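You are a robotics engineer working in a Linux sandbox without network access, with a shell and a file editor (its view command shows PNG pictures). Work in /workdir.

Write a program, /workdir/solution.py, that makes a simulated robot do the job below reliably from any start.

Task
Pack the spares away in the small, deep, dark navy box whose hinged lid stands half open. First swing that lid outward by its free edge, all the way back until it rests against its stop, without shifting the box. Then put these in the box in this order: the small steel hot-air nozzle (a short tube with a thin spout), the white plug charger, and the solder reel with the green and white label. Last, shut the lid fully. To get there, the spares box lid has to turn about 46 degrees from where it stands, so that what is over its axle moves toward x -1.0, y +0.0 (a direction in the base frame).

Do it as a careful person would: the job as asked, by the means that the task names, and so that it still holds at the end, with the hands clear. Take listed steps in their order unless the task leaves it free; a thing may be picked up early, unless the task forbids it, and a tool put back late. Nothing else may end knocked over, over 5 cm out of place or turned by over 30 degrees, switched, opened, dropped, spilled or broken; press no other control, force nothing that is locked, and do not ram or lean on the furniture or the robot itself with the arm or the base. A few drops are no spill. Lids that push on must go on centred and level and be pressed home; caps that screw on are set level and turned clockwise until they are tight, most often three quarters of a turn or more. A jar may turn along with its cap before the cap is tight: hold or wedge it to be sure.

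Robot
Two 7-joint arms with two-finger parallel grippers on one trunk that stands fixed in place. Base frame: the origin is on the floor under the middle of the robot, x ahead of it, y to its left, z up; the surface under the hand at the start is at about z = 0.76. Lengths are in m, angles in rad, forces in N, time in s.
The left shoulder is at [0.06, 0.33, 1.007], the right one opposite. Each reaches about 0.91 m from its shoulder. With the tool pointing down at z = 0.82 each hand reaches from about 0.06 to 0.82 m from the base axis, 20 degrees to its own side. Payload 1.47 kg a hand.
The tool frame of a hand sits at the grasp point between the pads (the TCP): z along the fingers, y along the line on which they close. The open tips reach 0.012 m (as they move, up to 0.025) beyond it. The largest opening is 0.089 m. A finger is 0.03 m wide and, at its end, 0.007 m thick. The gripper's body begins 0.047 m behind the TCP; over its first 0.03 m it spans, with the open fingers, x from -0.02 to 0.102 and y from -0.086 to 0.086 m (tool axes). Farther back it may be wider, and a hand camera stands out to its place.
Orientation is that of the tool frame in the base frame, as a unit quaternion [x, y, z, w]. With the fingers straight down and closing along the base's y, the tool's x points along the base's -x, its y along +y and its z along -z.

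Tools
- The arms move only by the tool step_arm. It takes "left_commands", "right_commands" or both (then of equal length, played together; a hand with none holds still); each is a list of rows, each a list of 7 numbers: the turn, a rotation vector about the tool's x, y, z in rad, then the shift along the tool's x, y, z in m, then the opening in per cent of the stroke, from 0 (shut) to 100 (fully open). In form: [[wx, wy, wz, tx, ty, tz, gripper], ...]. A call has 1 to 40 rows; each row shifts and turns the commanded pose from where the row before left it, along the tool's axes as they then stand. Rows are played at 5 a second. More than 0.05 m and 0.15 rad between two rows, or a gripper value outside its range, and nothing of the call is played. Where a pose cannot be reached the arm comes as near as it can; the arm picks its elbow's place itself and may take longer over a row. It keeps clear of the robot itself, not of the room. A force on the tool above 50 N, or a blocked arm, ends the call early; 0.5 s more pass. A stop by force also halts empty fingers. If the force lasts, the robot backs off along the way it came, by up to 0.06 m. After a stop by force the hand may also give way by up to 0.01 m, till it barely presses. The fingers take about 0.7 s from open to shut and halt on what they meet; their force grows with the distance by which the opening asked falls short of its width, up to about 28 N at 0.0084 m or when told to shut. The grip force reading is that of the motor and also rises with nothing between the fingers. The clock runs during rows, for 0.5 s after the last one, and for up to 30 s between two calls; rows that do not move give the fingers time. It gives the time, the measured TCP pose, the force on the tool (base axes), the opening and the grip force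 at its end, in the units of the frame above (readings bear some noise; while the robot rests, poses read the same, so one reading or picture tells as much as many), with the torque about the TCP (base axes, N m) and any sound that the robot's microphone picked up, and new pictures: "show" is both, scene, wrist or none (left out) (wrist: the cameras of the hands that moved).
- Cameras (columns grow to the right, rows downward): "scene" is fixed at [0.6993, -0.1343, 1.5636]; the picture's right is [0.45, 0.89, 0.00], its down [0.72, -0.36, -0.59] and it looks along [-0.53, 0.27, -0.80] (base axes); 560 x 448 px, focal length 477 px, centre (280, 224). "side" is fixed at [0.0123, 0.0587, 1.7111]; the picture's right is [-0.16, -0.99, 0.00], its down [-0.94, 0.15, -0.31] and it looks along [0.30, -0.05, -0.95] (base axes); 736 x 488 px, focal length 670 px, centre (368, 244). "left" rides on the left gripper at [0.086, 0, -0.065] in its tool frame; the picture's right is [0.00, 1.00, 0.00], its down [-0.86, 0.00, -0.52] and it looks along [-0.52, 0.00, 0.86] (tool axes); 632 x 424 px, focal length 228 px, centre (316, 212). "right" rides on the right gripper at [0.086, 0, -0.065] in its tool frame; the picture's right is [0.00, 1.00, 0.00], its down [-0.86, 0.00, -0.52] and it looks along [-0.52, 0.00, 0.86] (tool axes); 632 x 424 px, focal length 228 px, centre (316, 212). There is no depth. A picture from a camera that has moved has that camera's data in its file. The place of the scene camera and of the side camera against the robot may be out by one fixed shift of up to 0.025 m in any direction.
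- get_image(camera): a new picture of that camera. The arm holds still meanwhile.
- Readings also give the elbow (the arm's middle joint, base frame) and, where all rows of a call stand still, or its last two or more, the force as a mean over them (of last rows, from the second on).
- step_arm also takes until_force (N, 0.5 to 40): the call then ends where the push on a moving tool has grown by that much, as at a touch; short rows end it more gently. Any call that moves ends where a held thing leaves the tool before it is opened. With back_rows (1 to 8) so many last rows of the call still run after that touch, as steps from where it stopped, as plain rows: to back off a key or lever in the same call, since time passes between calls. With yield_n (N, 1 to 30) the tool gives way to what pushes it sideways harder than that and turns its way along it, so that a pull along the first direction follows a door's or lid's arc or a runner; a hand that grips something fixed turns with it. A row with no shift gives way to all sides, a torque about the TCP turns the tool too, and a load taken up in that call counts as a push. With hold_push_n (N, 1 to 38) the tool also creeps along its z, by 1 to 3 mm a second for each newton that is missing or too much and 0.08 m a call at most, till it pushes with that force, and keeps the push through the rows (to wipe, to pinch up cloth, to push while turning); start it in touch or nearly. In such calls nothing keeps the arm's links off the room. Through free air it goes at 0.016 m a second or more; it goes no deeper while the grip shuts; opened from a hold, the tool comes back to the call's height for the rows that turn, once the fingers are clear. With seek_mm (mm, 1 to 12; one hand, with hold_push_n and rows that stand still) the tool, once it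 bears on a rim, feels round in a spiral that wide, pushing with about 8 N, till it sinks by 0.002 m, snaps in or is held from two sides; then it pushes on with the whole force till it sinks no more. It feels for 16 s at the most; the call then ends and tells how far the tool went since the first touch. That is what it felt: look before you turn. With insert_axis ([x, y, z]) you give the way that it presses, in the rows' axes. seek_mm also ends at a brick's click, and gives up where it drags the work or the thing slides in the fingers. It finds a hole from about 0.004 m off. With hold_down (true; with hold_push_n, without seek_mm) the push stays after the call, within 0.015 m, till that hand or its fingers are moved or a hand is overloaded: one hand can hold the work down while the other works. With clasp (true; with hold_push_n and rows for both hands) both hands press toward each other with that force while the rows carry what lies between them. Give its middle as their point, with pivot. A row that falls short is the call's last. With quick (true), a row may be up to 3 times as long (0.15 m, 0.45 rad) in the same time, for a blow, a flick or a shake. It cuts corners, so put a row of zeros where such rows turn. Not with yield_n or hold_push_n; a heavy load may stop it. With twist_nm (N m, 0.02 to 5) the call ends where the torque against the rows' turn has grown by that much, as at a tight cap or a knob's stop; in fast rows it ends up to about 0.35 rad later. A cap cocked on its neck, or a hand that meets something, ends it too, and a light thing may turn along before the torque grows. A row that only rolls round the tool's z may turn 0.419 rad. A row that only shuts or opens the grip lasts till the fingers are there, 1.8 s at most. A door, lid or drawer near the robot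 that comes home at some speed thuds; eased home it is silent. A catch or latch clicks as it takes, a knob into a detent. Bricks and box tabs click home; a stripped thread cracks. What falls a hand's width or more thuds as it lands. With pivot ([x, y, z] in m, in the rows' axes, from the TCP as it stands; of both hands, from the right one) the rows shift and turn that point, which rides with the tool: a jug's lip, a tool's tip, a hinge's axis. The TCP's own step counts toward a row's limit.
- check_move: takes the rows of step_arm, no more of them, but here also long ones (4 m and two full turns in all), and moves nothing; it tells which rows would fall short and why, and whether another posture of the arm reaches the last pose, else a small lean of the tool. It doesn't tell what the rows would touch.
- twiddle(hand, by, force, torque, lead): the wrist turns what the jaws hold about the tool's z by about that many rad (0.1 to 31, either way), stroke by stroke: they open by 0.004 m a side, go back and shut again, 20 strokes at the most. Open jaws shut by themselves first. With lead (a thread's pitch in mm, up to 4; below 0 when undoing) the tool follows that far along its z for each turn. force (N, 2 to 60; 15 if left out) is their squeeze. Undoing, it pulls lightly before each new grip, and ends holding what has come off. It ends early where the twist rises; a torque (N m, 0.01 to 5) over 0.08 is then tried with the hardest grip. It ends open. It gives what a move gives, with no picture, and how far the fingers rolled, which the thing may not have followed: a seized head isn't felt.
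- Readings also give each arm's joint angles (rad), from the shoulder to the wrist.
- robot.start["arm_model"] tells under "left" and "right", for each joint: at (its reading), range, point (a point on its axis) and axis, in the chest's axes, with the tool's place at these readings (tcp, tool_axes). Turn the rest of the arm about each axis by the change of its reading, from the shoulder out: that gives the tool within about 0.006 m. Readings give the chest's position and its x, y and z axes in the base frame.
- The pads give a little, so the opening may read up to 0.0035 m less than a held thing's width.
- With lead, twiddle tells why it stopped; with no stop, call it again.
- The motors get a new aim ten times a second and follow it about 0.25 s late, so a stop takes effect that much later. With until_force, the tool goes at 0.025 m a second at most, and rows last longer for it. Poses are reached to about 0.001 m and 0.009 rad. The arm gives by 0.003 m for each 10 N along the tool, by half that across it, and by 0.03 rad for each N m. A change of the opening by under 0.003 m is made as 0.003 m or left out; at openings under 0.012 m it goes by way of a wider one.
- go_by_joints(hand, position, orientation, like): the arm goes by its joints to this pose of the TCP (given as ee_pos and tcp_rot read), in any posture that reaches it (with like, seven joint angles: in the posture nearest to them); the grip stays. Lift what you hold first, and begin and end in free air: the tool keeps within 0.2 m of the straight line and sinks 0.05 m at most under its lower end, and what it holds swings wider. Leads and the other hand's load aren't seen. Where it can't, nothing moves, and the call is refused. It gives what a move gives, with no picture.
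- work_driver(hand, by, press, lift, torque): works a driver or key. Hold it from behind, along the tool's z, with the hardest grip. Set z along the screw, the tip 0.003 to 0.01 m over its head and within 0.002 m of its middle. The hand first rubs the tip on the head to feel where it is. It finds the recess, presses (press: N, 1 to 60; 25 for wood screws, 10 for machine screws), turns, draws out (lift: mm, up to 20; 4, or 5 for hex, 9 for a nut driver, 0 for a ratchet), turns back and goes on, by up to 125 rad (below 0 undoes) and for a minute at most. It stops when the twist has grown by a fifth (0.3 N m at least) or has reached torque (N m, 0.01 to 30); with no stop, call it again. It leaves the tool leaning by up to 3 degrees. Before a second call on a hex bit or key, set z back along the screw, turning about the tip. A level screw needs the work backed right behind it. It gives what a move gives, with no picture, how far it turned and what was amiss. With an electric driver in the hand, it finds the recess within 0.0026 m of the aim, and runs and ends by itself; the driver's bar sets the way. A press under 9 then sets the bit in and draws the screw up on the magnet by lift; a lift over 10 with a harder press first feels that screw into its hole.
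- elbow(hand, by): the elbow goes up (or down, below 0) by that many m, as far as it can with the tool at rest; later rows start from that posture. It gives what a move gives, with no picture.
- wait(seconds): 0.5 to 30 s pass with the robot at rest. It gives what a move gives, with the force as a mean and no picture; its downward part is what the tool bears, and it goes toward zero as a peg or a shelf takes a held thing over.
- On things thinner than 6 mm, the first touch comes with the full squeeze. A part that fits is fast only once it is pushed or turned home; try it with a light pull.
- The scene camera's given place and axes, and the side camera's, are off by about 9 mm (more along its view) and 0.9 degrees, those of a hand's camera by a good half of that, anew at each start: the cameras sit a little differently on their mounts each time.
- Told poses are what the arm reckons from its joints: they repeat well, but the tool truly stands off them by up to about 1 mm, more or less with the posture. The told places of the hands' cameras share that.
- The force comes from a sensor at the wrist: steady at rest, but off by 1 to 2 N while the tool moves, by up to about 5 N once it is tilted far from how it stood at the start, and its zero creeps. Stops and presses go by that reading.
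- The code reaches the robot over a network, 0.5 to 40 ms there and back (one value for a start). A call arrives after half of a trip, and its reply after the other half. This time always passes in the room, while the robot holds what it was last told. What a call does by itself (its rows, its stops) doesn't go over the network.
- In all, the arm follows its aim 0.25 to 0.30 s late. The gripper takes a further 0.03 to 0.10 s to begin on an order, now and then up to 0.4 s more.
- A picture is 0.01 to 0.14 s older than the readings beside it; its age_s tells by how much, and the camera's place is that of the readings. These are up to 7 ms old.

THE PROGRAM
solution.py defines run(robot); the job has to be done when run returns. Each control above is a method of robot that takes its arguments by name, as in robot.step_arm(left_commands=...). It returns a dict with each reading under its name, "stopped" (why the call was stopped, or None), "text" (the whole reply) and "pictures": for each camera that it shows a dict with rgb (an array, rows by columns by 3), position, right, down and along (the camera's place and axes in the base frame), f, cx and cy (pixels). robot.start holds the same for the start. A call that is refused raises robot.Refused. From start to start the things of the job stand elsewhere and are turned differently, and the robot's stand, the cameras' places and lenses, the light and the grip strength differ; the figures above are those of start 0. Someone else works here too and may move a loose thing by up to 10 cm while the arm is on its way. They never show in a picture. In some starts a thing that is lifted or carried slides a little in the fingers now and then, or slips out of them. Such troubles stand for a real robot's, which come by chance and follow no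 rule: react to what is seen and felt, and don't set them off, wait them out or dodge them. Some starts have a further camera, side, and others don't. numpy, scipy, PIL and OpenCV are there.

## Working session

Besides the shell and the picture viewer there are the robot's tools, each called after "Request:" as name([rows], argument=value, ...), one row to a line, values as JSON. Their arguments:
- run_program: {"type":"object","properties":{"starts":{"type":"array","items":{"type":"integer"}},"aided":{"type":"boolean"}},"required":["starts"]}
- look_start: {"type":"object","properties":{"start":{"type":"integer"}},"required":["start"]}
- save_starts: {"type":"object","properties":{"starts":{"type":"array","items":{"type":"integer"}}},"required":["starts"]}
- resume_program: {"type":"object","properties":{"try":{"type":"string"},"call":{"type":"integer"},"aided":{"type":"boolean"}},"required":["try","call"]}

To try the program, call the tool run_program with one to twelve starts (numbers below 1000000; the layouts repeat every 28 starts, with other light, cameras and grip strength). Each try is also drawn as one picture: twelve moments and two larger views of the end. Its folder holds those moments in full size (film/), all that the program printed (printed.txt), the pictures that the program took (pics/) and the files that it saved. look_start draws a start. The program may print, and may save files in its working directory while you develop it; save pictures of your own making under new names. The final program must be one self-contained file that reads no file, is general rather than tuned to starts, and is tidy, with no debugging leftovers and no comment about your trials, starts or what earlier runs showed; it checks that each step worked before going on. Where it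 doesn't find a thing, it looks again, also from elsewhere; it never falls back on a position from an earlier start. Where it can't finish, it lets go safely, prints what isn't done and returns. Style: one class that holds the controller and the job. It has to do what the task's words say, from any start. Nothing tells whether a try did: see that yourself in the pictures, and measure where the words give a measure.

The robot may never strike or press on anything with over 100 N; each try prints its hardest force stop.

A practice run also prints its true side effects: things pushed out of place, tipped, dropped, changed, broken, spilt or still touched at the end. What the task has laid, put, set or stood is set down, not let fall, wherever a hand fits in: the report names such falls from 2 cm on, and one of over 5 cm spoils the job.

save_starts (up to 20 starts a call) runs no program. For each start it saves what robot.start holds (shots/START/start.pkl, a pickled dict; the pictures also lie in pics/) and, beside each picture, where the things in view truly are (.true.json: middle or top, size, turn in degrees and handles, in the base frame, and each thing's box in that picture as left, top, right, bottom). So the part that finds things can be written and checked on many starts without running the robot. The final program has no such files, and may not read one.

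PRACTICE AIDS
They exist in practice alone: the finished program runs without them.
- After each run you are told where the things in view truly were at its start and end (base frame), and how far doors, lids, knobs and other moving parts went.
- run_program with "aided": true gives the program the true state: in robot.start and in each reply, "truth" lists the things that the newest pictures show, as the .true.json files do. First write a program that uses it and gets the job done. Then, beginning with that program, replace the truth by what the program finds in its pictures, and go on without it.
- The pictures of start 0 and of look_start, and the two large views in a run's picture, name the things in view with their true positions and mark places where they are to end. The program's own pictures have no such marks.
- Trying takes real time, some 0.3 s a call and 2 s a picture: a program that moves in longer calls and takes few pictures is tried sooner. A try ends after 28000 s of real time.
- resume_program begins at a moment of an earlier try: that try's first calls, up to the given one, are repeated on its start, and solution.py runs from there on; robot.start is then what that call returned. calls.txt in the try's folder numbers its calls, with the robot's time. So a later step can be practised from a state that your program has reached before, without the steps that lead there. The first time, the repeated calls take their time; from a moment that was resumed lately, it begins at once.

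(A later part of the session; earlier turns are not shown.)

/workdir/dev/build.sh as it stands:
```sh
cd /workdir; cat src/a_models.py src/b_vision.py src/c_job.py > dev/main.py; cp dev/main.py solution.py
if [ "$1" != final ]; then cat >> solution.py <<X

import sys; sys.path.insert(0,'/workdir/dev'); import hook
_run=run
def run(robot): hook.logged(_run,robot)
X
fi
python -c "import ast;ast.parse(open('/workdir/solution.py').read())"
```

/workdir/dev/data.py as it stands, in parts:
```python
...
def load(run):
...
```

Request:
run_program(starts=[95,96,97,98,99,100,101,102,103,104,105,106], aided=false)

```text
start 95: the program ran to its end; ended at 240 s after 144 calls; force stops 0; side effects: none; picture: runs/041_start95/film.png
truly, at the start (base frame, m): spares box lid middle [0.275, -0.083, 0.877], turned to 53.8 degrees (shut 0.0, open 100.0); spare hot-air nozzle middle [0.472, 0.158, 0.777], turned 28.0 degrees; navy spares box middle [0.296, -0.074, 0.797], turned 113.0 degrees; plug charger middle [0.316, 0.06, 0.772], turned 172.0 degrees; solder reel middle [0.414, -0.157, 0.772], turned 104.0 degrees; soldering station plug middle [0.59, -0.292, 0.91], turned 0.0 degrees; soldering station cord middle [0.571, -0.329, 0.795]; soldering station middle [0.566, -0.455, 0.802], turned 90.0 degrees; orange keypad flex middle [0.586, 0.109, 0.753], turned 162.0 degrees; opened phone housing middle [0.59, 0.13, 0.753], turned 170.0 degrees
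truly, at the end (base frame, m): spares box lid middle [0.296, -0.073, 0.838], turned to -0.0 degrees (shut 0.0, open 100.0); spare hot-air nozzle middle [0.296, -0.035, 0.781], turned 36.0 degrees; navy spares box middle [0.296, -0.074, 0.797], turned 113.0 degrees; plug charger middle [0.294, -0.087, 0.776], turned -117.0 degrees; solder reel middle [0.3, -0.078, 0.8], turned 153.0 degrees; soldering station plug middle [0.59, -0.292, 0.91], turned 0.0 degrees; soldering station middle [0.566, -0.455, 0.802], turned 90.0 degrees
truly, parts that move: spares box lid turns from 0 (shut) to 100 (open) degrees: 53.8 at the start, -0 to 100 on the way, -0 at the end; tool case lid turns from 0 (shut) to 105 (open) degrees: -0 at the start, -0 to -0 on the way, -0 at the end; iron power switch turns from -12 (shut) to 12 (open) degrees: -12 at the start, -12 to -12 on the way, -12 at the end
Done: find the box
Done: open the lid
Done: pack the nozzle
Done: pack the charger
Done: pack the reel
Done: shut the lid

start 96: the program ran to its end; ended at 256 s after 146 calls; force stops 0; side effects: none; picture: runs/041_start96/film.png
truly, at the start (base frame, m): spares box lid middle [0.499, 0.07, 0.877], turned to 53.8 degrees (shut 0.0, open 100.0); spare hot-air nozzle middle [0.293, 0.044, 0.777], turned 140.0 degrees; navy spares box middle [0.477, 0.065, 0.797], turned -77.0 degrees; plug charger middle [0.31, 0.162, 0.772], turned 125.0 degrees; solder reel middle [0.258, -0.083, 0.772], turned -79.0 degrees; opened phone housing middle [0.59, 0.18, 0.753], turned 170.0 degrees; orange keypad flex middle [0.586, 0.159, 0.753], turned 162.0 degrees; soldering station cord middle [0.571, -0.279, 0.795]
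truly, at the end (base frame, m): spares box lid middle [0.48, 0.063, 0.838], turned to -0.0 degrees (shut 0.0, open 100.0); spare hot-air nozzle middle [0.458, 0.094, 0.781], turned 154.0 degrees; navy spares box middle [0.48, 0.064, 0.797], turned -77.0 degrees; plug charger middle [0.493, 0.057, 0.776], turned -27.0 degrees; solder reel middle [0.483, 0.061, 0.8], turned -40.0 degrees; soldering station middle [0.566, -0.405, 0.802], turned 90.0 degrees; soldering station cord middle [0.571, -0.279, 0.795]
truly, parts that move: spares box lid turns from 0 (shut) to 100 (open) degrees: 53.8 at the start, -0 to 100 on the way, -0 at the end; tool case lid turns from 0 (shut) to 105 (open) degrees: -0 at the start, -0 to -0 on the way, -0 at the end; iron power switch turns from -12 (shut) to 12 (open) degrees: -12 at the start, -12 to -12 on the way, -12 at the end; iron temperature knob turns from 0 (shut) to 270 (open) degrees: 0 at the start, 0 to 0 on the way, 0 at the end
Done: find the box
Done: open the lid
Done: pack the nozzle
Done: pack the charger
Done: pack the reel
Done: shut the lid

start 97: the program ran to its end; ended at 244 s after 145 calls; force stops 0; side effects: none; picture: runs/041_start97/film.png
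truly, at the start (base frame, m): spares box lid middle [0.617, 0.042, 0.877], turned to 53.8 degrees (shut 0.0, open 100.0); spare hot-air nozzle middle [0.494, 0.21, 0.777], turned -105.0 degrees; navy spares box middle [0.634, 0.027, 0.797], turned 49.0 degrees; plug charger middle [0.701, 0.228, 0.772], turned 39.0 degrees; solder reel middle [0.701, -0.204, 0.772], turned 103.0 degrees
truly, at the end (base frame, m): spares box lid middle [0.637, 0.028, 0.838], turned to -0.0 degrees (shut 0.0, open 100.0); spare hot-air nozzle middle [0.624, -0.005, 0.781], turned -116.0 degrees; navy spares box middle [0.636, 0.029, 0.797], turned 49.0 degrees; plug charger middle [0.635, 0.04, 0.776], turned 100.0 degrees; solder reel middle [0.631, 0.038, 0.8], turned -160.0 degrees
truly, parts that move: spares box lid turns from 0 (shut) to 100 (open) degrees: 53.8 at the start, -0 to 100 on the way, -0 at the end; tool case lid turns from 0 (shut) to 105 (open) degrees: -0 at the start, -0 to -0 on the way, -0 at the end; iron power switch turns from -12 (shut) to 12 (open) degrees: -12 at the start, -12 to -12 on the way, -12 at the end; side cutters arm turns from 0 (shut) to 26 (open) degrees: -0 at the start, -0 to -0 on the way, -0 at the end
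Done: find the box
Done: open the lid
Done: pack the nozzle
Done: pack the charger
Done: pack the reel
Done: shut the lid

start 98: the program ran to its end; ended at 252 s after 144 calls; force stops 0; side effects: none; picture: runs/041_start98/film.png
truly, at the start (base frame, m): spares box lid middle [0.466, -0.089, 0.877], turned to 53.8 degrees (shut 0.0, open 100.0); spare hot-air nozzle middle [0.383, 0.148, 0.777], turned -113.0 degrees; navy spares box middle [0.462, -0.067, 0.797], turned -170.0 degrees; plug charger middle [0.558, 0.083, 0.772], turned -81.0 degrees; solder reel middle [0.402, -0.172, 0.772], turned -119.0 degrees; soldering station plug middle [0.64, -0.292, 0.91], turned 0.0 degrees; soldering station cord middle [0.621, -0.329, 0.795]
truly, at the end (base frame, m): spares box lid middle [0.464, -0.066, 0.838], turned to -0.0 degrees (shut 0.0, open 100.0); spare hot-air nozzle middle [0.426, -0.059, 0.781], turned -135.0 degrees; navy spares box middle [0.464, -0.067, 0.797], turned -170.0 degrees; plug charger middle [0.474, -0.073, 0.776], turned -40.0 degrees; solder reel middle [0.468, -0.07, 0.8], turned 71.0 degrees; soldering station plug middle [0.64, -0.292, 0.91], turned 0.0 degrees; soldering station middle [0.616, -0.455, 0.802], turned 90.0 degrees; brass wool tip cleaner middle [0.6, -0.555, 0.778], turned 90.0 degrees
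truly, parts that move: spares box lid turns from 0 (shut) to 100 (open) degrees: 53.8 at the start, -0 to 100 on the way, -0 at the end; tool case lid turns from 0 (shut) to 105 (open) degrees: -0 at the start, -0 to -0 on the way, -0 at the end; iron power switch turns from -12 (shut) to 12 (open) degrees: -12 at the start, -12 to -12 on the way, -12 at the end; side cutters arm turns from 0 (shut) to 26 (open) degrees: -0 at the start, -0 to -0 on the way, -0 at the end; iron temperature knob turns from 0 (shut) to 270 (open) degrees: 0 at the start, 0 to 0 on the way, 0 at the end
Done: find the box
Done: open the lid
Done: pack the nozzle
Done: pack the charger
Done: pack the reel
Done: shut the lid

start 99: the program ran to its end; ended at 253 s after 144 calls; force stops 0; side effects: none; picture: runs/041_start99/film.png
truly, at the start (base frame, m): spares box lid middle [0.384, -0.024, 0.877], turned to 53.8 degrees (shut 0.0, open 100.0); spare hot-air nozzle middle [0.328, 0.075, 0.777], turned 109.0 degrees; navy spares box middle [0.404, -0.035, 0.797], turned 61.0 degrees; plug charger middle [0.305, 0.148, 0.772], turned -103.0 degrees; solder reel middle [0.294, -0.011, 0.772], turned 93.0 degrees; soldering station plug middle [0.54, -0.292, 0.91], turned 0.0 degrees; opened phone housing middle [0.54, 0.13, 0.753], turned 170.0 degrees; orange keypad flex middle [0.536, 0.109, 0.753], turned 162.0 degrees; soldering station cord middle [0.521, -0.329, 0.795]
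truly, at the end (base frame, m): spares box lid middle [0.405, -0.036, 0.838], turned to -0.0 degrees (shut 0.0, open 100.0); spare hot-air nozzle middle [0.435, -0.013, 0.781], turned 81.0 degrees; navy spares box middle [0.404, -0.036, 0.797], turned 61.0 degrees; plug charger middle [0.391, -0.039, 0.776], turned -169.0 degrees; solder reel middle [0.4, -0.036, 0.8], turned -56.0 degrees; soldering station plug middle [0.54, -0.292, 0.91], turned 0.0 degrees; soldering station middle [0.516, -0.455, 0.802], turned 90.0 degrees; brass wool tip cleaner middle [0.5, -0.555, 0.778], turned 90.0 degrees; soldering station cord middle [0.521, -0.329, 0.795]
truly, parts that move: spares box lid turns from 0 (shut) to 100 (open) degrees: 53.8 at the start, -0 to 100 on the way, -0 at the end; tool case lid turns from 0 (shut) to 105 (open) degrees: -0 at the start, -0 to -0 on the way, -0 at the end; iron power switch turns from -12 (shut) to 12 (open) degrees: -12 at the start, -12 to -12 on the way, -12 at the end
Done: find the box
Done: open the lid
Done: pack the nozzle
Done: pack the charger
Done: pack the reel
Done: shut the lid

start 100: the program ran to its end; ended at 258 s after 148 calls; force stops 0; side effects: none; picture: runs/041_start100/film.png
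truly, at the start (base frame, m): spares box lid middle [0.424, 0.14, 0.877], turned to 53.8 degrees (shut 0.0, open 100.0); spare hot-air nozzle middle [0.297, -0.076, 0.777], turned 155.0 degrees; navy spares box middle [0.43, 0.162, 0.797], turned 164.0 degrees; plug charger middle [0.271, 0.188, 0.772], turned 163.0 degrees; solder reel middle [0.402, -0.131, 0.772], turned 56.0 degrees; soldering station plug middle [0.59, -0.242, 0.91], turned 0.0 degrees; soldering station cord middle [0.571, -0.279, 0.795]; orange keypad flex middle [0.586, 0.158, 0.753], turned 162.0 degrees
truly, at the end (base frame, m): spares box lid middle [0.432, 0.161, 0.838], turned to -0.0 degrees (shut 0.0, open 100.0); spare hot-air nozzle middle [0.402, 0.183, 0.781], turned 168.0 degrees; navy spares box middle [0.431, 0.16, 0.797], turned 164.0 degrees; plug charger middle [0.435, 0.167, 0.776], turned 113.0 degrees; solder reel middle [0.434, 0.162, 0.8], turned 85.0 degrees; soldering station middle [0.566, -0.405, 0.802], turned 90.0 degrees; soldering station plug middle [0.59, -0.242, 0.91], turned 0.0 degrees; soldering station cord middle [0.571, -0.279, 0.795]
truly, parts that move: spares box lid turns from 0 (shut) to 100 (open) degrees: 53.8 at the start, -0 to 100 on the way, -0 at the end; tool case lid turns from 0 (shut) to 105 (open) degrees: -0 at the start, -0 to -0 on the way, -0 at the end; side cutters arm turns from 0 (shut) to 26 (open) degrees: -0 at the start, -0 to -0 on the way, -0 at the end; iron power switch turns from -12 (shut) to 12 (open) degrees: -12 at the start, -12 to -12 on the way, -12 at the end; iron temperature knob turns from 0 (shut) to 270 (open) degrees: 0 at the start, 0 to 0 on the way, 0 at the end
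Done: find the box
Done: open the lid
Done: pack the nozzle
Done: pack the charger
Done: pack the reel
Done: shut the lid

start 101: the program ran to its end; ended at 257 s after 146 calls; force stops 0; side effects: none; picture: runs/041_start101/film.png
truly, at the start (base frame, m): spares box lid middle [0.384, -0.047, 0.877], turned to 53.8 degrees (shut 0.0, open 100.0); spare hot-air nozzle middle [0.29, 0.12, 0.777], turned -126.0 degrees; navy spares box middle [0.373, -0.028, 0.797], turned -150.0 degrees; plug charger middle [0.457, 0.167, 0.772], turned 101.0 degrees; solder reel middle [0.382, -0.169, 0.772], turned -96.0 degrees; soldering station plug middle [0.59, -0.242, 0.91], turned 0.0 degrees; soldering station cord middle [0.571, -0.279, 0.795]
truly, at the end (base frame, m): spares box lid middle [0.374, -0.027, 0.838], turned to -0.0 degrees (shut 0.0, open 100.0); spare hot-air nozzle middle [0.399, 0.003, 0.781], turned -141.0 degrees; navy spares box middle [0.375, -0.028, 0.797], turned -150.0 degrees; plug charger middle [0.373, -0.04, 0.776], turned -100.0 degrees; solder reel middle [0.373, -0.029, 0.8], turned 30.0 degrees; soldering station middle [0.566, -0.405, 0.802], turned 90.0 degrees; soldering station plug middle [0.59, -0.242, 0.91], turned 0.0 degrees; brass wool tip cleaner middle [0.55, -0.505, 0.778], turned 90.0 degrees; soldering station cord middle [0.571, -0.279, 0.795]
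truly, parts that move: spares box lid turns from 0 (shut) to 100 (open) degrees: 53.8 at the start, -0 to 100 on the way, -0 at the end; tool case lid turns from 0 (shut) to 105 (open) degrees: -0 at the start, -0 to -0 on the way, -0 at the end; iron power switch turns from -12 (shut) to 12 (open) degrees: -12 at the start, -12 to -12 on the way, -12 at the end; side cutters arm turns from 0 (shut) to 26 (open) degrees: -0 at the start, -0 to -0 on the way, -0 at the end
Done: find the box
Done: open the lid
Done: pack the nozzle
Done: pack the charger
Done: pack the reel
Done: shut the lid

start 102: the program ran to its end; ended at 246 s after 143 calls; force stops 0; side effects: none; picture: runs/041_start102/film.png
truly, at the start (base frame, m): spares box lid middle [0.395, -0.015, 0.877], turned to 53.8 degrees (shut 0.0, open 100.0); spare hot-air nozzle middle [0.498, 0.006, 0.777], turned -155.0 degrees; navy spares box middle [0.38, 0.002, 0.797], turned -137.0 degrees; plug charger middle [0.268, 0.214, 0.772], turned -167.0 degrees; solder reel middle [0.484, -0.197, 0.772], turned -62.0 degrees; soldering station plug middle [0.59, -0.242, 0.91], turned 0.0 degrees; soldering station cord middle [0.571, -0.279, 0.795]; orange keypad flex middle [0.586, 0.159, 0.753], turned 162.0 degrees; opened phone housing middle [0.59, 0.18, 0.753], turned 170.0 degrees; soldering station middle [0.566, -0.405, 0.802], turned 90.0 degrees; iron power switch middle [0.626, -0.369, 0.812], turned to -12.0 degrees (shut -12.0, open 12.0)
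truly, at the end (base frame, m): spares box lid middle [0.382, 0.004, 0.838], turned to -0.0 degrees (shut 0.0, open 100.0); spare hot-air nozzle middle [0.396, 0.036, 0.781], turned 112.0 degrees; navy spares box middle [0.382, 0.003, 0.797], turned -137.0 degrees; plug charger middle [0.381, -0.008, 0.776], turned -87.0 degrees; solder reel middle [0.381, 0.004, 0.8], turned -78.0 degrees; soldering station middle [0.566, -0.405, 0.802], turned 90.0 degrees; soldering station plug middle [0.59, -0.242, 0.91], turned 0.0 degrees; brass wool tip cleaner middle [0.55, -0.505, 0.778], turned 90.0 degrees; iron power switch middle [0.626, -0.369, 0.812], turned to -12.0 degrees (shut -12.0, open 12.0); iron temperature knob middle [0.628, -0.429, 0.792], turned to 0.0 degrees (shut 0.0, open 270.0); soldering station cord middle [0.571, -0.279, 0.795]
truly, parts that move: spares box lid turns from 0 (shut) to 100 (open) degrees: 53.8 at the start, -0 to 100 on the way, -0 at the end; iron power switch turns from -12 (shut) to 12 (open) degrees: -12 at the start, -12 to -12 on the way, -12 at the end; iron temperature knob turns from 0 (shut) to 270 (open) degrees: 0 at the start, 0 to 0 on the way, 0 at the end; tool case lid turns from 0 (shut) to 105 (open) degrees: -0 at the start, -0 to -0 on the way, -0 at the end; side cutters arm turns from 0 (shut) to 26 (open) degrees: -0 at the start, -0 to -0 on the way, -0 at the end
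Done: find the box
Done: open the lid
Done: pack the nozzle
Done: pack the charger
Done: pack the reel
Done: shut the lid

start 103: the program ran to its end; ended at 288 s after 171 calls; force stops 0; side effects: none; picture: runs/041_start103/film.png
truly, at the start (base frame, m): spares box lid middle [0.368, 0.016, 0.877], turned to 53.8 degrees (shut 0.0, open 100.0); spare hot-air nozzle middle [0.459, 0.01, 0.777], turned -30.0 degrees; navy spares box middle [0.36, -0.005, 0.797], turned -21.0 degrees; plug charger middle [0.211, 0.115, 0.772], turned 174.0 degrees; solder reel middle [0.386, -0.163, 0.772], turned -124.0 degrees; soldering station plug middle [0.54, -0.242, 0.91], turned 0.0 degrees; soldering station cord middle [0.521, -0.279, 0.795]; orange keypad flex middle [0.536, 0.159, 0.753], turned 162.0 degrees
truly, at the end (base frame, m): spares box lid middle [0.362, -0.003, 0.838], turned to -0.0 degrees (shut 0.0, open 100.0); spare hot-air nozzle middle [0.374, -0.036, 0.781], turned -96.0 degrees; navy spares box middle [0.362, -0.002, 0.797], turned -21.0 degrees; plug charger middle [0.357, 0.011, 0.776], turned 109.0 degrees; solder reel middle [0.361, -0.003, 0.8], turned -70.0 degrees; soldering station middle [0.516, -0.405, 0.802], turned 90.0 degrees; soldering station plug middle [0.54, -0.242, 0.91], turned 0.0 degrees; brass wool tip cleaner middle [0.5, -0.505, 0.778], turned 90.0 degrees; soldering station cord middle [0.521, -0.279, 0.795]; plywood offcut middle [0.591, -0.548, 0.763], turned 100.0 degrees; soldering iron cord middle [0.567, -0.629, 0.769]
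truly, parts that move: spares box lid turns from 0 (shut) to 100 (open) degrees: 53.8 at the start, -0 to 100 on the way, -0 at the end; tool case lid turns from 0 (shut) to 105 (open) degrees: -0 at the start, -0 to -0 on the way, -0 at the end; side cutters arm turns from 0 (shut) to 26 (open) degrees: -0 at the start, -0 to -0 on the way, -0 at the end; iron power switch turns from -12 (shut) to 12 (open) degrees: -12 at the start, -12 to -12 on the way, -12 at the end
Done: find the box
Done: open the lid
Done: pack the nozzle
Setback (pack the charger): the box seemed to have moved
Done: pack the charger
Done: pack the reel
Done: shut the lid

start 104: the program ran to its end; ended at 238 s after 143 calls; force stops 0; side effects: none; picture: runs/041_start104/film.png
truly, at the start (base frame, m): spares box lid middle [0.443, -0.086, 0.877], turned to 53.8 degrees (shut 0.0, open 100.0); spare hot-air nozzle middle [0.464, 0.129, 0.777], turned -24.0 degrees; navy spares box middle [0.445, -0.064, 0.797], turned 176.0 degrees; plug charger middle [0.265, 0.109, 0.772], turned -142.0 degrees; solder reel middle [0.275, -0.141, 0.772], turned -172.0 degrees; soldering station plug middle [0.59, -0.292, 0.91], turned 0.0 degrees; soldering station cord middle [0.571, -0.329, 0.795]; soldering station middle [0.566, -0.455, 0.802], turned 90.0 degrees; orange keypad flex middle [0.586, 0.109, 0.753], turned 162.0 degrees; opened phone housing middle [0.59, 0.13, 0.753], turned 170.0 degrees
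truly, at the end (base frame, m): spares box lid middle [0.446, -0.064, 0.838], turned to -0.0 degrees (shut 0.0, open 100.0); spare hot-air nozzle middle [0.482, -0.054, 0.781], turned -42.0 degrees; navy spares box middle [0.446, -0.065, 0.797], turned 175.0 degrees; plug charger middle [0.437, -0.073, 0.776], turned -135.0 degrees; solder reel middle [0.445, -0.064, 0.8], turned -177.0 degrees; soldering station middle [0.566, -0.455, 0.802], turned 90.0 degrees; brass wool tip cleaner middle [0.55, -0.555, 0.778], turned 90.0 degrees; soldering station cord middle [0.571, -0.329, 0.795]
truly, parts that move: spares box lid turns from 0 (shut) to 100 (open) degrees: 53.8 at the start, -0 to 100 on the way, -0 at the end; tool case lid turns from 0 (shut) to 105 (open) degrees: -0 at the start, -0 to -0 on the way, -0 at the end; iron power switch turns from -12 (shut) to 12 (open) degrees: -12 at the start, -12 to -12 on the way, -12 at the end; side cutters arm turns from 0 (shut) to 26 (open) degrees: -0 at the start, -0 to -0 on the way, -0 at the end
Done: find the box
Done: open the lid
Done: pack the nozzle
Done: pack the charger
Done: pack the reel
Done: shut the lid

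start 105: the program ran to its end; ended at 346 s after 201 calls; force stops 0; side effects: none; picture: runs/041_start105/film.png
truly, at the start (base frame, m): spares box lid middle [0.428, 0.042, 0.877], turned to 53.8 degrees (shut 0.0, open 100.0); spare hot-air nozzle middle [0.47, 0.154, 0.777], turned -50.0 degrees; navy spares box middle [0.448, 0.053, 0.797], turned 120.0 degrees; plug charger middle [0.29, -0.12, 0.772], turned 68.0 degrees; solder reel middle [0.453, -0.195, 0.772], turned 94.0 degrees; soldering station plug middle [0.59, -0.292, 0.91], turned 0.0 degrees; opened phone housing middle [0.59, 0.13, 0.753], turned 170.0 degrees; orange keypad flex middle [0.586, 0.108, 0.753], turned 162.0 degrees
truly, at the end (base frame, m): spares box lid middle [0.449, 0.052, 0.838], turned to -0.0 degrees (shut 0.0, open 100.0); spare hot-air nozzle middle [0.444, 0.088, 0.781], turned 38.0 degrees; navy spares box middle [0.449, 0.051, 0.797], turned 120.0 degrees; plug charger middle [0.446, 0.038, 0.776], turned -110.0 degrees; solder reel middle [0.448, 0.051, 0.8], turned 109.0 degrees; soldering station plug middle [0.59, -0.292, 0.91], turned 0.0 degrees; soldering station middle [0.566, -0.455, 0.802], turned 90.0 degrees; brass wool tip cleaner middle [0.55, -0.555, 0.778], turned 90.0 degrees; iron power switch middle [0.625, -0.419, 0.812], turned to -12.0 degrees (shut -12.0, open 12.0); soldering station cord middle [0.571, -0.329, 0.795]; iron temperature knob middle [0.628, -0.479, 0.792], turned to 0.0 degrees (shut 0.0, open 270.0)
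truly, parts that move: spares box lid turns from 0 (shut) to 100 (open) degrees: 53.8 at the start, -0 to 100 on the way, -0 at the end; iron power switch turns from -12 (shut) to 12 (open) degrees: -12 at the start, -12 to -12 on the way, -12 at the end; iron temperature knob turns from 0 (shut) to 270 (open) degrees: 0 at the start, 0 to 0 on the way, 0 at the end; tool case lid turns from 0 (shut) to 105 (open) degrees: -0 at the start, -0 to -0 on the way, -0 at the end
Done: find the box
Done: open the lid
Setback (pack the nozzle): the nozzle seemed to have moved
Done: pack the nozzle
Done: pack the charger
Done: pack the reel
Done: shut the lid

start 106: the program ran to its end; ended at 761 s after 391 calls; force stops 0; side effects: nozzle spare is still touched; picture: runs/041_start106/film.png
truly, at the start (base frame, m): spares box lid middle [0.518, 0.018, 0.877], turned to 53.8 degrees (shut 0.0, open 100.0); spare hot-air nozzle middle [0.436, 0.103, 0.777], turned -112.0 degrees; navy spares box middle [0.506, -0.001, 0.797], turned -32.0 degrees; plug charger middle [0.438, 0.158, 0.772], turned -164.0 degrees; solder reel middle [0.306, 0.08, 0.772], turned -34.0 degrees; soldering station plug middle [0.64, -0.192, 0.91], turned 0.0 degrees; soldering station cord middle [0.621, -0.229, 0.795]
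truly, at the end (base frame, m): spares box lid middle [0.539, 0.052, 0.884], turned to 100.0 degrees (shut 0.0, open 100.0); spare hot-air nozzle middle [0.052, -0.012, 0.751], turned 164.0 degrees; navy spares box middle [0.507, 0.0, 0.797], turned -32.0 degrees; plug charger middle [0.441, 0.159, 0.772], turned -167.0 degrees; solder reel middle [0.306, 0.08, 0.772], turned -34.0 degrees; soldering station middle [0.616, -0.355, 0.802], turned 90.0 degrees
truly, parts that move: spares box lid turns from 0 (shut) to 100 (open) degrees: 53.8 at the start, 53.8 to 100 on the way, 100 at the end; tool case lid turns from 0 (shut) to 105 (open) degrees: -0 at the start, -0 to -0 on the way, -0 at the end; side cutters arm turns from 0 (shut) to 26 (open) degrees: -0 at the start, -0 to -0 on the way, -0 at the end; iron power switch turns from -12 (shut) to 12 (open) degrees: -12 at the start, -12 to -12 on the way, -12 at the end; iron temperature knob turns from 0 (shut) to 270 (open) degrees: 0 at the start, 0 to 0 on the way, 0 at the end
Done: find the box
Done: open the lid
Setback (pack the nozzle): the nozzle seemed to have moved
Setback (pack the nozzle): the nozzle slipped out of the fingers
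Setback (pack the nozzle): the nozzle slipped out of the fingers
Setback (pack the nozzle): the box seemed to have moved
Setback (pack the nozzle): the nozzle is not in the box yet
Setback (pack the nozzle): the fingers did not close on the nozzle
Setback (pack the nozzle): the fingers did not close on the nozzle
Setback (pack the nozzle): the nozzle slipped out of the fingers
Setback (pack the nozzle): the nozzle is not to be seen
Setback (pack the nozzle): the nozzle is not to be seen
NOT DONE: pack the nozzle, pack the charger, pack the reel, shut the lid
```

```bash
cd /workdir; python - <<'E'
import json,glob,re,numpy as np
d='/workdir/runs/041_start106'
calls=[l.split() for l in open(d+'/calls.txt') if l[0].isdigit()]
pics=[f for f in sorted(glob.glob(d+'/pics/*.json')) if not f.split('/')[-1].startswith('000')]
gi=[c for c in calls if c[3]=='get_image']; m=dict(zip([c[0] for c in gi],pics)); out=''
for c in calls:
    i=int(c[0])
    if i<36 or i>290: continue
    if c[3]=='get_image':
        j=json.load(open(m[c[0]])); p=np.array(j['position']); a=np.array(j['along']); dn=np.array(j['down'])
        z=0.86*a-0.52*dn; x=-0.52*a-0.86*dn; t=p-0.086*x+0.065*z
        out+=' %d:%s(%.2f,%.2f,%.2f)'%(i,m[c[0]].split('/')[-1][:5],*t)
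    elif c[3]=='step_arm': out+=' s%d'%i if out[-1]==')' else '.'
print(out)
E
```

```text
 36:044_r(0.51,-0.00,1.03) s38 40:049_r(0.44,0.10,0.96) s41 43:052_r(0.44,0.10,0.85) s44 48:059_l(0.43,0.10,1.03) 51:062_l(0.44,0.10,1.03) 54:066_l(0.44,0.10,1.03) 57:070_l(0.43,0.10,1.03) 60:074_l(0.44,0.10,1.03) 63:077_l(0.44,0.10,1.03) 66:081_l(0.34,0.16,1.10) 69:084_l(0.48,-0.06,1.08) 72:088_l(0.58,0.10,1.08) 76:093_r(0.34,-0.16,1.10) 79:096_r(0.48,0.06,1.08) 82:100_r(0.58,-0.10,1.08) s84 86:105_r(0.40,0.07,0.96) s87 89:108_r(0.40,0.07,0.85) s90... 96:117_r(0.51,-0.00,1.03) 99:120_r(0.51,-0.00,1.03) 102:124_r(0.51,-0.00,1.03) 106:129_l(0.40,0.07,1.03) 109:132_l(0.40,0.07,1.03) 112:136_l(0.40,0.08,1.03) s115 117:142_r(0.40,0.08,0.96) s118 120:145_r(0.40,0.08,0.85) s121...... 130:157_r(0.51,-0.00,1.03) 133:160_r(0.51,-0.00,1.03) 136:163_r(0.51,-0.00,1.03) 140:168_l(0.40,0.08,1.03) 143:171_l(0.40,0.08,1.03) 146:174_l(0.40,0.08,1.03) s148 150:179_l(0.39,0.08,0.96) s151 153:182_l(0.41,0.09,0.83) s154..... 161:191_l(0.34,0.04,0.85) s162 165:195_l(0.51,-0.00,1.03) 168:199_l(0.51,-0.00,1.03) 171:202_l(0.51,-0.00,1.03) s172 174:205_l(0.19,-0.05,1.03) s175..... 183:216_l(0.41,0.08,1.03) 186:219_l(0.41,0.08,1.03) 189:222_l(0.41,0.08,1.03) 192:226_l(0.51,0.00,1.03) 195:229_l(0.51,0.00,1.03) 198:232_l(0.51,0.00,1.03) s200 202:237_l(0.32,0.04,0.96) s203 205:240_l(0.38,0.08,0.84) s206..... 214:250_l(0.50,0.00,1.03) 217:253_l(0.51,0.00,1.03) 220:256_l(0.51,0.00,1.03) 223:260_l(0.41,0.11,1.03) 226:263_l(0.42,0.11,1.03) 229:266_l(0.42,0.11,1.03) s231 233:270_l(0.31,0.05,0.96) s234 236:274_l(0.38,0.09,0.84) s237..... 245:283_l(0.51,0.00,1.03) 248:286_l(0.51,0.00,1.03) 251:290_l(0.51,0.00,1.03) 254:293_l(0.43,0.12,1.03) 257:296_l(0.43,0.12,1.03) 260:299_l(0.43,0.12,1.03) s262 264:304_l(0.34,0.11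,0.96) s265 267:307_l(0.39,0.11,0.84) s268..... 275:315_l(0.34,0.04,0.85) s276 280:321_l(0.51,0.00,1.03) 283:324_l(0.51,0.00,1.03) 286:327_l(0.51,0.00,1.03) 290:331_r(0.19,-0.05,1.03)
```

View /workdir/runs/041_start106/film.png

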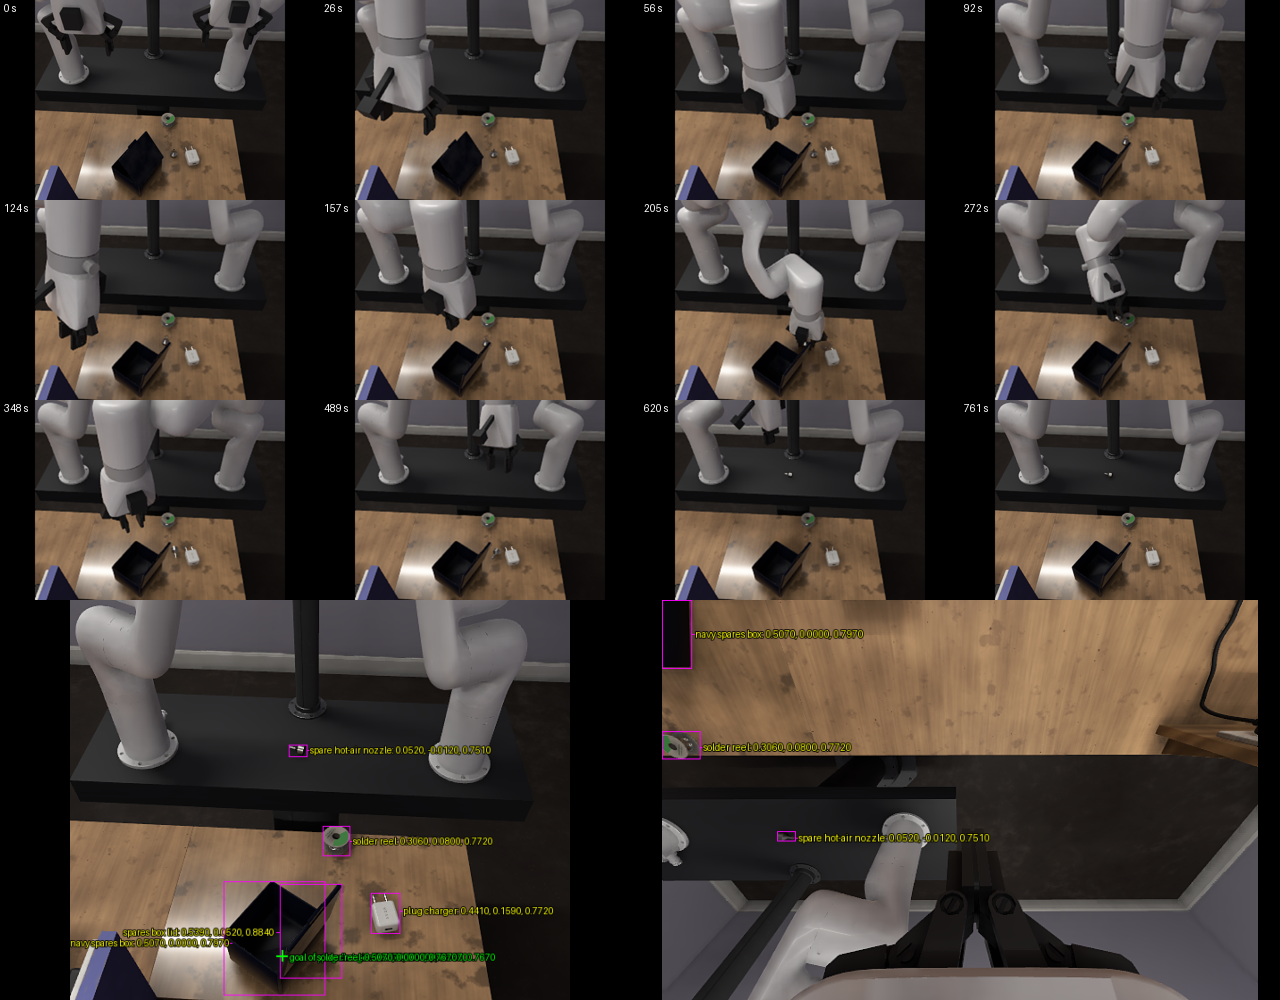

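```bash
cd /workdir; python - <<'E'
import cv2,numpy as np
ims=[]
for f in ['191_left','315_left','182_left','240_left','274_left','307_left']:
    im=cv2.imread('runs/041_start106/pics/'+f+'.png')
    im=cv2.resize(im,(420,282),interpolation=cv2.INTER_AREA) if f[:3] in('191','315') else cv2.resize(im[130:318,176:456],(420,282))
    cv2.putText(im,f,(4,16),0,0.5,(0,255,255),1); ims.append(im)
cv2.imwrite('/tmp/v.png',np.vstack([np.hstack(ims[:3]),np.hstack(ims[3:])]))
E
grep -n "^def box_has_moved" -A16 src/b_vision.py; grep -n "^def lying_nozzle" -A12 src/a_models.py
```

```text
263:def box_has_moved(views, box, tolerance):
264-    """Whether the views show enough of the box's place, and the box not in it."""
265-    place, tally = fit_outline(views, [hand_mask(view) for view in views],
266-                               lambda place: box_solids([*place, *box[2:]]), box_edges,
267-                               box[:2], [0.001, 0.001], (10, 5, 3))
268-    telling = tally.total - tally.blind
269-    return telling > 50 and (tally.agreeing < telling / 3
270-                             or np.linalg.norm(place - box[:2]) > tolerance)
271-
272-
273-def search_box(views):
274-    """The best fit at the largest patch that is dark in all views and has wood around it."""
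275-    masks = [hand_mask(view) for view in views]
276-
277-    def darkness(points):
278-        light = gather(views, masks, "light", points)
279-        return np.isfinite(light).any(0) * (1 - np.nan_to_num(light).max(0))
167:def lying_nozzle(tilt, height):
168-    """Only the top of the tube looks pale, as its flanks and its end mirror the bench."""
169-    tube, neck = cylinder(0.011, 0, 0.0135), cylinder(0.006, 0.015, 0.019)
170-    *solids, gleam, neck = tipped([*NOZZLE, tube[tube[:, 0] < -0.006], neck],
171-                                  [0, tilt, 0], height * UP)
172-    return rest_of(solids, [gleam, solids[2]], level=0.016, size=0.008, period=2 * np.pi,
173-                   width=0.022, bite=0.004, mirror=[neck], fallen=True)
174-
175-
176-def edgewise_charger():
177-    solids = tipped(CHARGER, [90, 0, 0], [0, 0.012, 0.0175])
178-    return rest_of(solids, solids[:1], level=0.03, size=0.016, period=np.pi,
179-                   width=0.024, bite=0.018)
```

View /tmp/v.png

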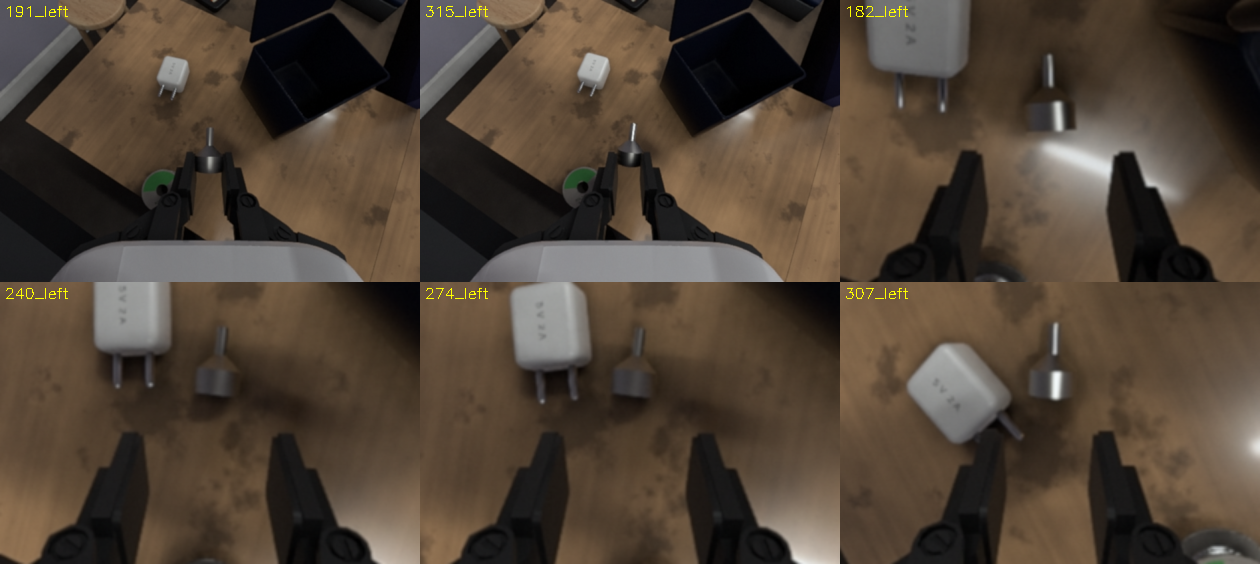

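```bash
cd /workdir; cat > solution.py <<'E'
import numpy as np, cv2
from scipy.spatial.transform import Rotation
def run(robot):
    s = robot.start
    def say(s):
        print(s["left_ee_pos"], np.degrees(Rotation.from_quat(s["left_tcp_rot"]).as_euler("ZYX")).round(), s["left_finger_gap"], s["left_wrist_force"], s["stopped"])
    say(s); ims=[]
    for g in (None, 30, 0):
        if g is not None: say(robot.step_arm(left_commands=[[0,0,0,0,0,0,g]]))
        robot.wait(seconds=0.5); o=robot.get_image(camera="left")
        ims.append(cv2.resize(o["pictures"]["left"]["rgb"][170:330,226:406,::-1],None,fx=2.3,fy=2.3,interpolation=cv2.INTER_CUBIC))
        print([(t["centre"],t.get("yaw"),t.get("tilt")) for t in o.get("truth",[]) if "nozzle" in t["name"] or "charger" in t["name"]])
    cv2.imwrite("/tmp/v.png",(255*(np.hstack(ims)/255.)**0.6).astype(np.uint8)); cv2.imwrite("close.png",(255*(np.hstack(ims)/255.)**0.6).astype(np.uint8))
E
```

```text
(no output)
```

Request:
resume_program(try="041_start106", call=208, aided=true)

```text
start 106: the program ran to its end; ended at 382 s after 8 calls; force stops 0; side effects: none; picture: runs/042_start106/film.png
truly, at the start (base frame, m): spares box lid middle [0.518, 0.018, 0.877], turned to 53.8 degrees (shut 0.0, open 100.0); spare hot-air nozzle middle [0.436, 0.103, 0.777], turned -112.0 degrees; navy spares box middle [0.506, -0.001, 0.797], turned -32.0 degrees; plug charger middle [0.438, 0.158, 0.772], turned -164.0 degrees; solder reel middle [0.306, 0.08, 0.772], turned -34.0 degrees; soldering station plug middle [0.64, -0.192, 0.91], turned 0.0 degrees; soldering station cord middle [0.621, -0.229, 0.795]
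truly, at the end (base frame, m): spares box lid middle [0.539, 0.052, 0.884], turned to 100.0 degrees (shut 0.0, open 100.0); spare hot-air nozzle middle [0.442, 0.112, 0.769], turned 93.0 degrees; navy spares box middle [0.507, 0.0, 0.797], turned -32.0 degrees; plug charger middle [0.438, 0.158, 0.772], turned -164.0 degrees; solder reel middle [0.306, 0.08, 0.772], turned -34.0 degrees; orange keypad flex middle [0.636, 0.208, 0.753], turned 162.0 degrees; opened phone housing middle [0.64, 0.23, 0.753], turned 170.0 degrees; soldering station cord middle [0.621, -0.229, 0.795]; soldering station plug middle [0.64, -0.192, 0.91], turned 0.0 degrees; soldering station middle [0.616, -0.355, 0.802], turned 90.0 degrees
truly, parts that move: spares box lid turns from 0 (shut) to 100 (open) degrees: 53.8 at the start, 53.8 to 100 on the way, 100 at the end; tool case lid turns from 0 (shut) to 105 (open) degrees: -0 at the start, -0 to -0 on the way, -0 at the end; side cutters arm turns from 0 (shut) to 26 (open) degrees: -0 at the start, -0 to -0 on the way, -0 at the end
[0.4041, 0.099, 0.797] [   7.  -30. -164.] 0.0456 [-1.1, 0.9, 0.8] None
[([0.433, 0.107, 0.772], 99.0, 90), ([0.438, 0.158, 0.772], -164.0, 0)]
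[0.4041, 0.0991, 0.797] [   7.  -30. -164.] 0.0265 [-1.2, 0.9, 0.7] None
[([0.432, 0.116, 0.771], 99.0, 90), ([0.438, 0.158, 0.772], -164.0, 0)]
[0.4046, 0.0995, 0.7962] [   7.  -30. -164.] 0.0 [-1.1, 1.2, 0.9] None
[([0.442, 0.112, 0.769], 93.0, 111), ([0.438, 0.158, 0.772], -164.0, 0)]
```

```bash
cd /workdir; sh dev/build.sh final; md5sum solution.py; ls runs/042*
```

```text
4d2804a069c3da3aab2e876ac92b8e13  solution.py
calls.txt
close.png
film
film.png
pics
printed.txt
solution.py
```

View /workdir/runs/042_start106/close.png

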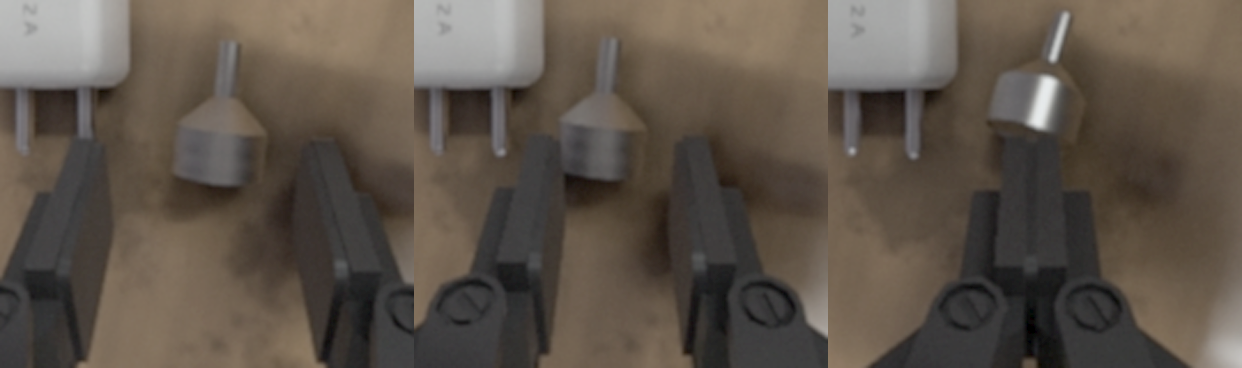

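```bash
cd /workdir; grep -n "^def tip_reach" -B12 -A5 src/a_models.py; grep -n "^NOZZLE" -A2 src/a_models.py; grep -n "^def tipped" -A5 src/a_models.py; grep -n "^def edgewise_reel" -A8 src/a_models.py; sed -n 146,156p src/a_models.py; cat dev/x_drop.py; cat dev/exp.sh
```

```text
215-
216-# ---------------------------------------------------------------- the hand
217-
218-def finger_profile(gap):
219-    """A finger's outer side as (y, z) in the tool frame, from the tip to the knuckle."""
220-    swing = np.arcsin((gap / 2 - 0.009) / 0.055)
221-    tip = 0.055 * np.cos(swing) - 0.030
222-    steps = ((0, 0), (0.007, 0), (0.013, 0.009), (0.013, 0.041), (0.029, 0.0565))
223-    knuckle = (0.035 + 0.056 * np.sin(swing + 0.47), -0.091 + 0.056 * np.cos(swing + 0.47))
224-    return np.array([(gap / 2 + y, tip - z) for y, z in steps] + [knuckle])
225-
226-
227:def tip_reach(gap):
228-    return finger_profile(gap)[0, 1]
229-
230-
231-def hand_solids(gap):
232-    """Fingers, links, body, rear block, camera, flange and wrist in the tool frame."""
160:NOZZLE = [cylinder(0.011, 0, 0.012), np.r_[circle(0.011, 0.012), circle(0.003, 0.021)],
161-          cylinder(0.003, 0.021, 0.034)]
162-CHARGER = [slab(-0.0215, 0.0215, 0.0175, 0, 0.0235, 0.003),
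156:def tipped(solids, degrees, shift):
157-    return [solid @ rotation(np.radians(degrees)).T + shift for solid in solids]
158-
159-
160-NOZZLE = [cylinder(0.011, 0, 0.012), np.r_[circle(0.011, 0.012), circle(0.003, 0.021)],
161-          cylinder(0.003, 0.021, 0.034)]
182:def edgewise_reel():
183-    """The flanks of the wound solder mirror the bench, so it looks thinner than it is."""
184-    face = [cylinder(0.011, 0.002, 0.022) - [0.002, 0, 0], cylinder(0.0215, 0, 0.003),
185-            cylinder(0.0215, 0.021, 0.024)]
186-    solids = tipped(REEL + face, [0, 90, 0], [-0.012, 0, 0.0225])
187-    return rest_of(solids[:3], solids[3:], level=0.03, size=0.016, period=np.pi,
188-                   width=0.045, bite=0.01, fallen=True)
189-
190-
        level=level,    # the height of that face
        size=size,      # about its radius
        period=period,  # the turn after which it looks the same; 0 if round, else gripped along y
        width=width,    # the jaws' gap on it
        bite=bite,      # how high the finger tips hold it
        offset=offset,  # how far it sits toward the camera's side of the pads
        mirror=mirror,  # room in which polished steel shows no edges of its own
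        fallen=fallen)  # whether it has to be stood up first; its top then points along x


def tipped(solids, degrees, shift):

NMS={'nozzle':'spare hot-air nozzle','charger':'plug charger','reel':'solder reel'}
def tru(P,name):
    r=P.robot.get_image(camera=P.hand)
    t=[x for x in r.get('truth',[]) if x['name']==NMS[name]]
    return t[0] if t else None
def run2(robot):
    P=SparesPacker(robot); P.survey(); P.open_lid(); out=[]
    P.packed['charger']=None; del P.packed['charger']
    slots=P.slots
    def sl(spare,solids):
        had='charger' in P.packed
        if not had: P.packed['charger']=np.r_[P.box[:2],0]
        r=slots(spare,solids)
        if not had: del P.packed['charger']
        return r
    P.slots=sl
    for name in RESTS:
        for k in range(4):
            try:
                sp=P.find(name); P.pick(sp); P.handled.clear(); P.rise([.96,.90,1.0,.93][k]); P.held=None; P.set_jaws(P.gap()+0.012); robot.wait(seconds=2); P.rise()
                t=tru(P,name)
                if not t: out.append(name+' lost'); break
                out.append('%s t%s z%.3f d%.0f'%(name[0],t.get('tilt'),t['centre'][2],1e3*apart(t['centre'],sp.position)))
                P.observe(np.array(t['centre']))
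                if t.get('tilt',0)>10: P.spares[name].position=np.array([*t['centre'][:2],.76]); P.packed[name]=np.r_[P.box[:2],0]; break
            except RuntimeError as e: out.append(str(e)[:30])
    print(' | '.join(out[:7])); print(' | '.join(out[7:]))
# builds solution.py = main + experiment file (defines run2(robot)) + hook
cd /workdir; sh dev/build.sh final; cat $1 >> solution.py; cat >> solution.py <<Y

import sys; sys.path.insert(0,'/workdir/dev'); import hook
def run(robot): hook.logged(run2,robot)
Y
```

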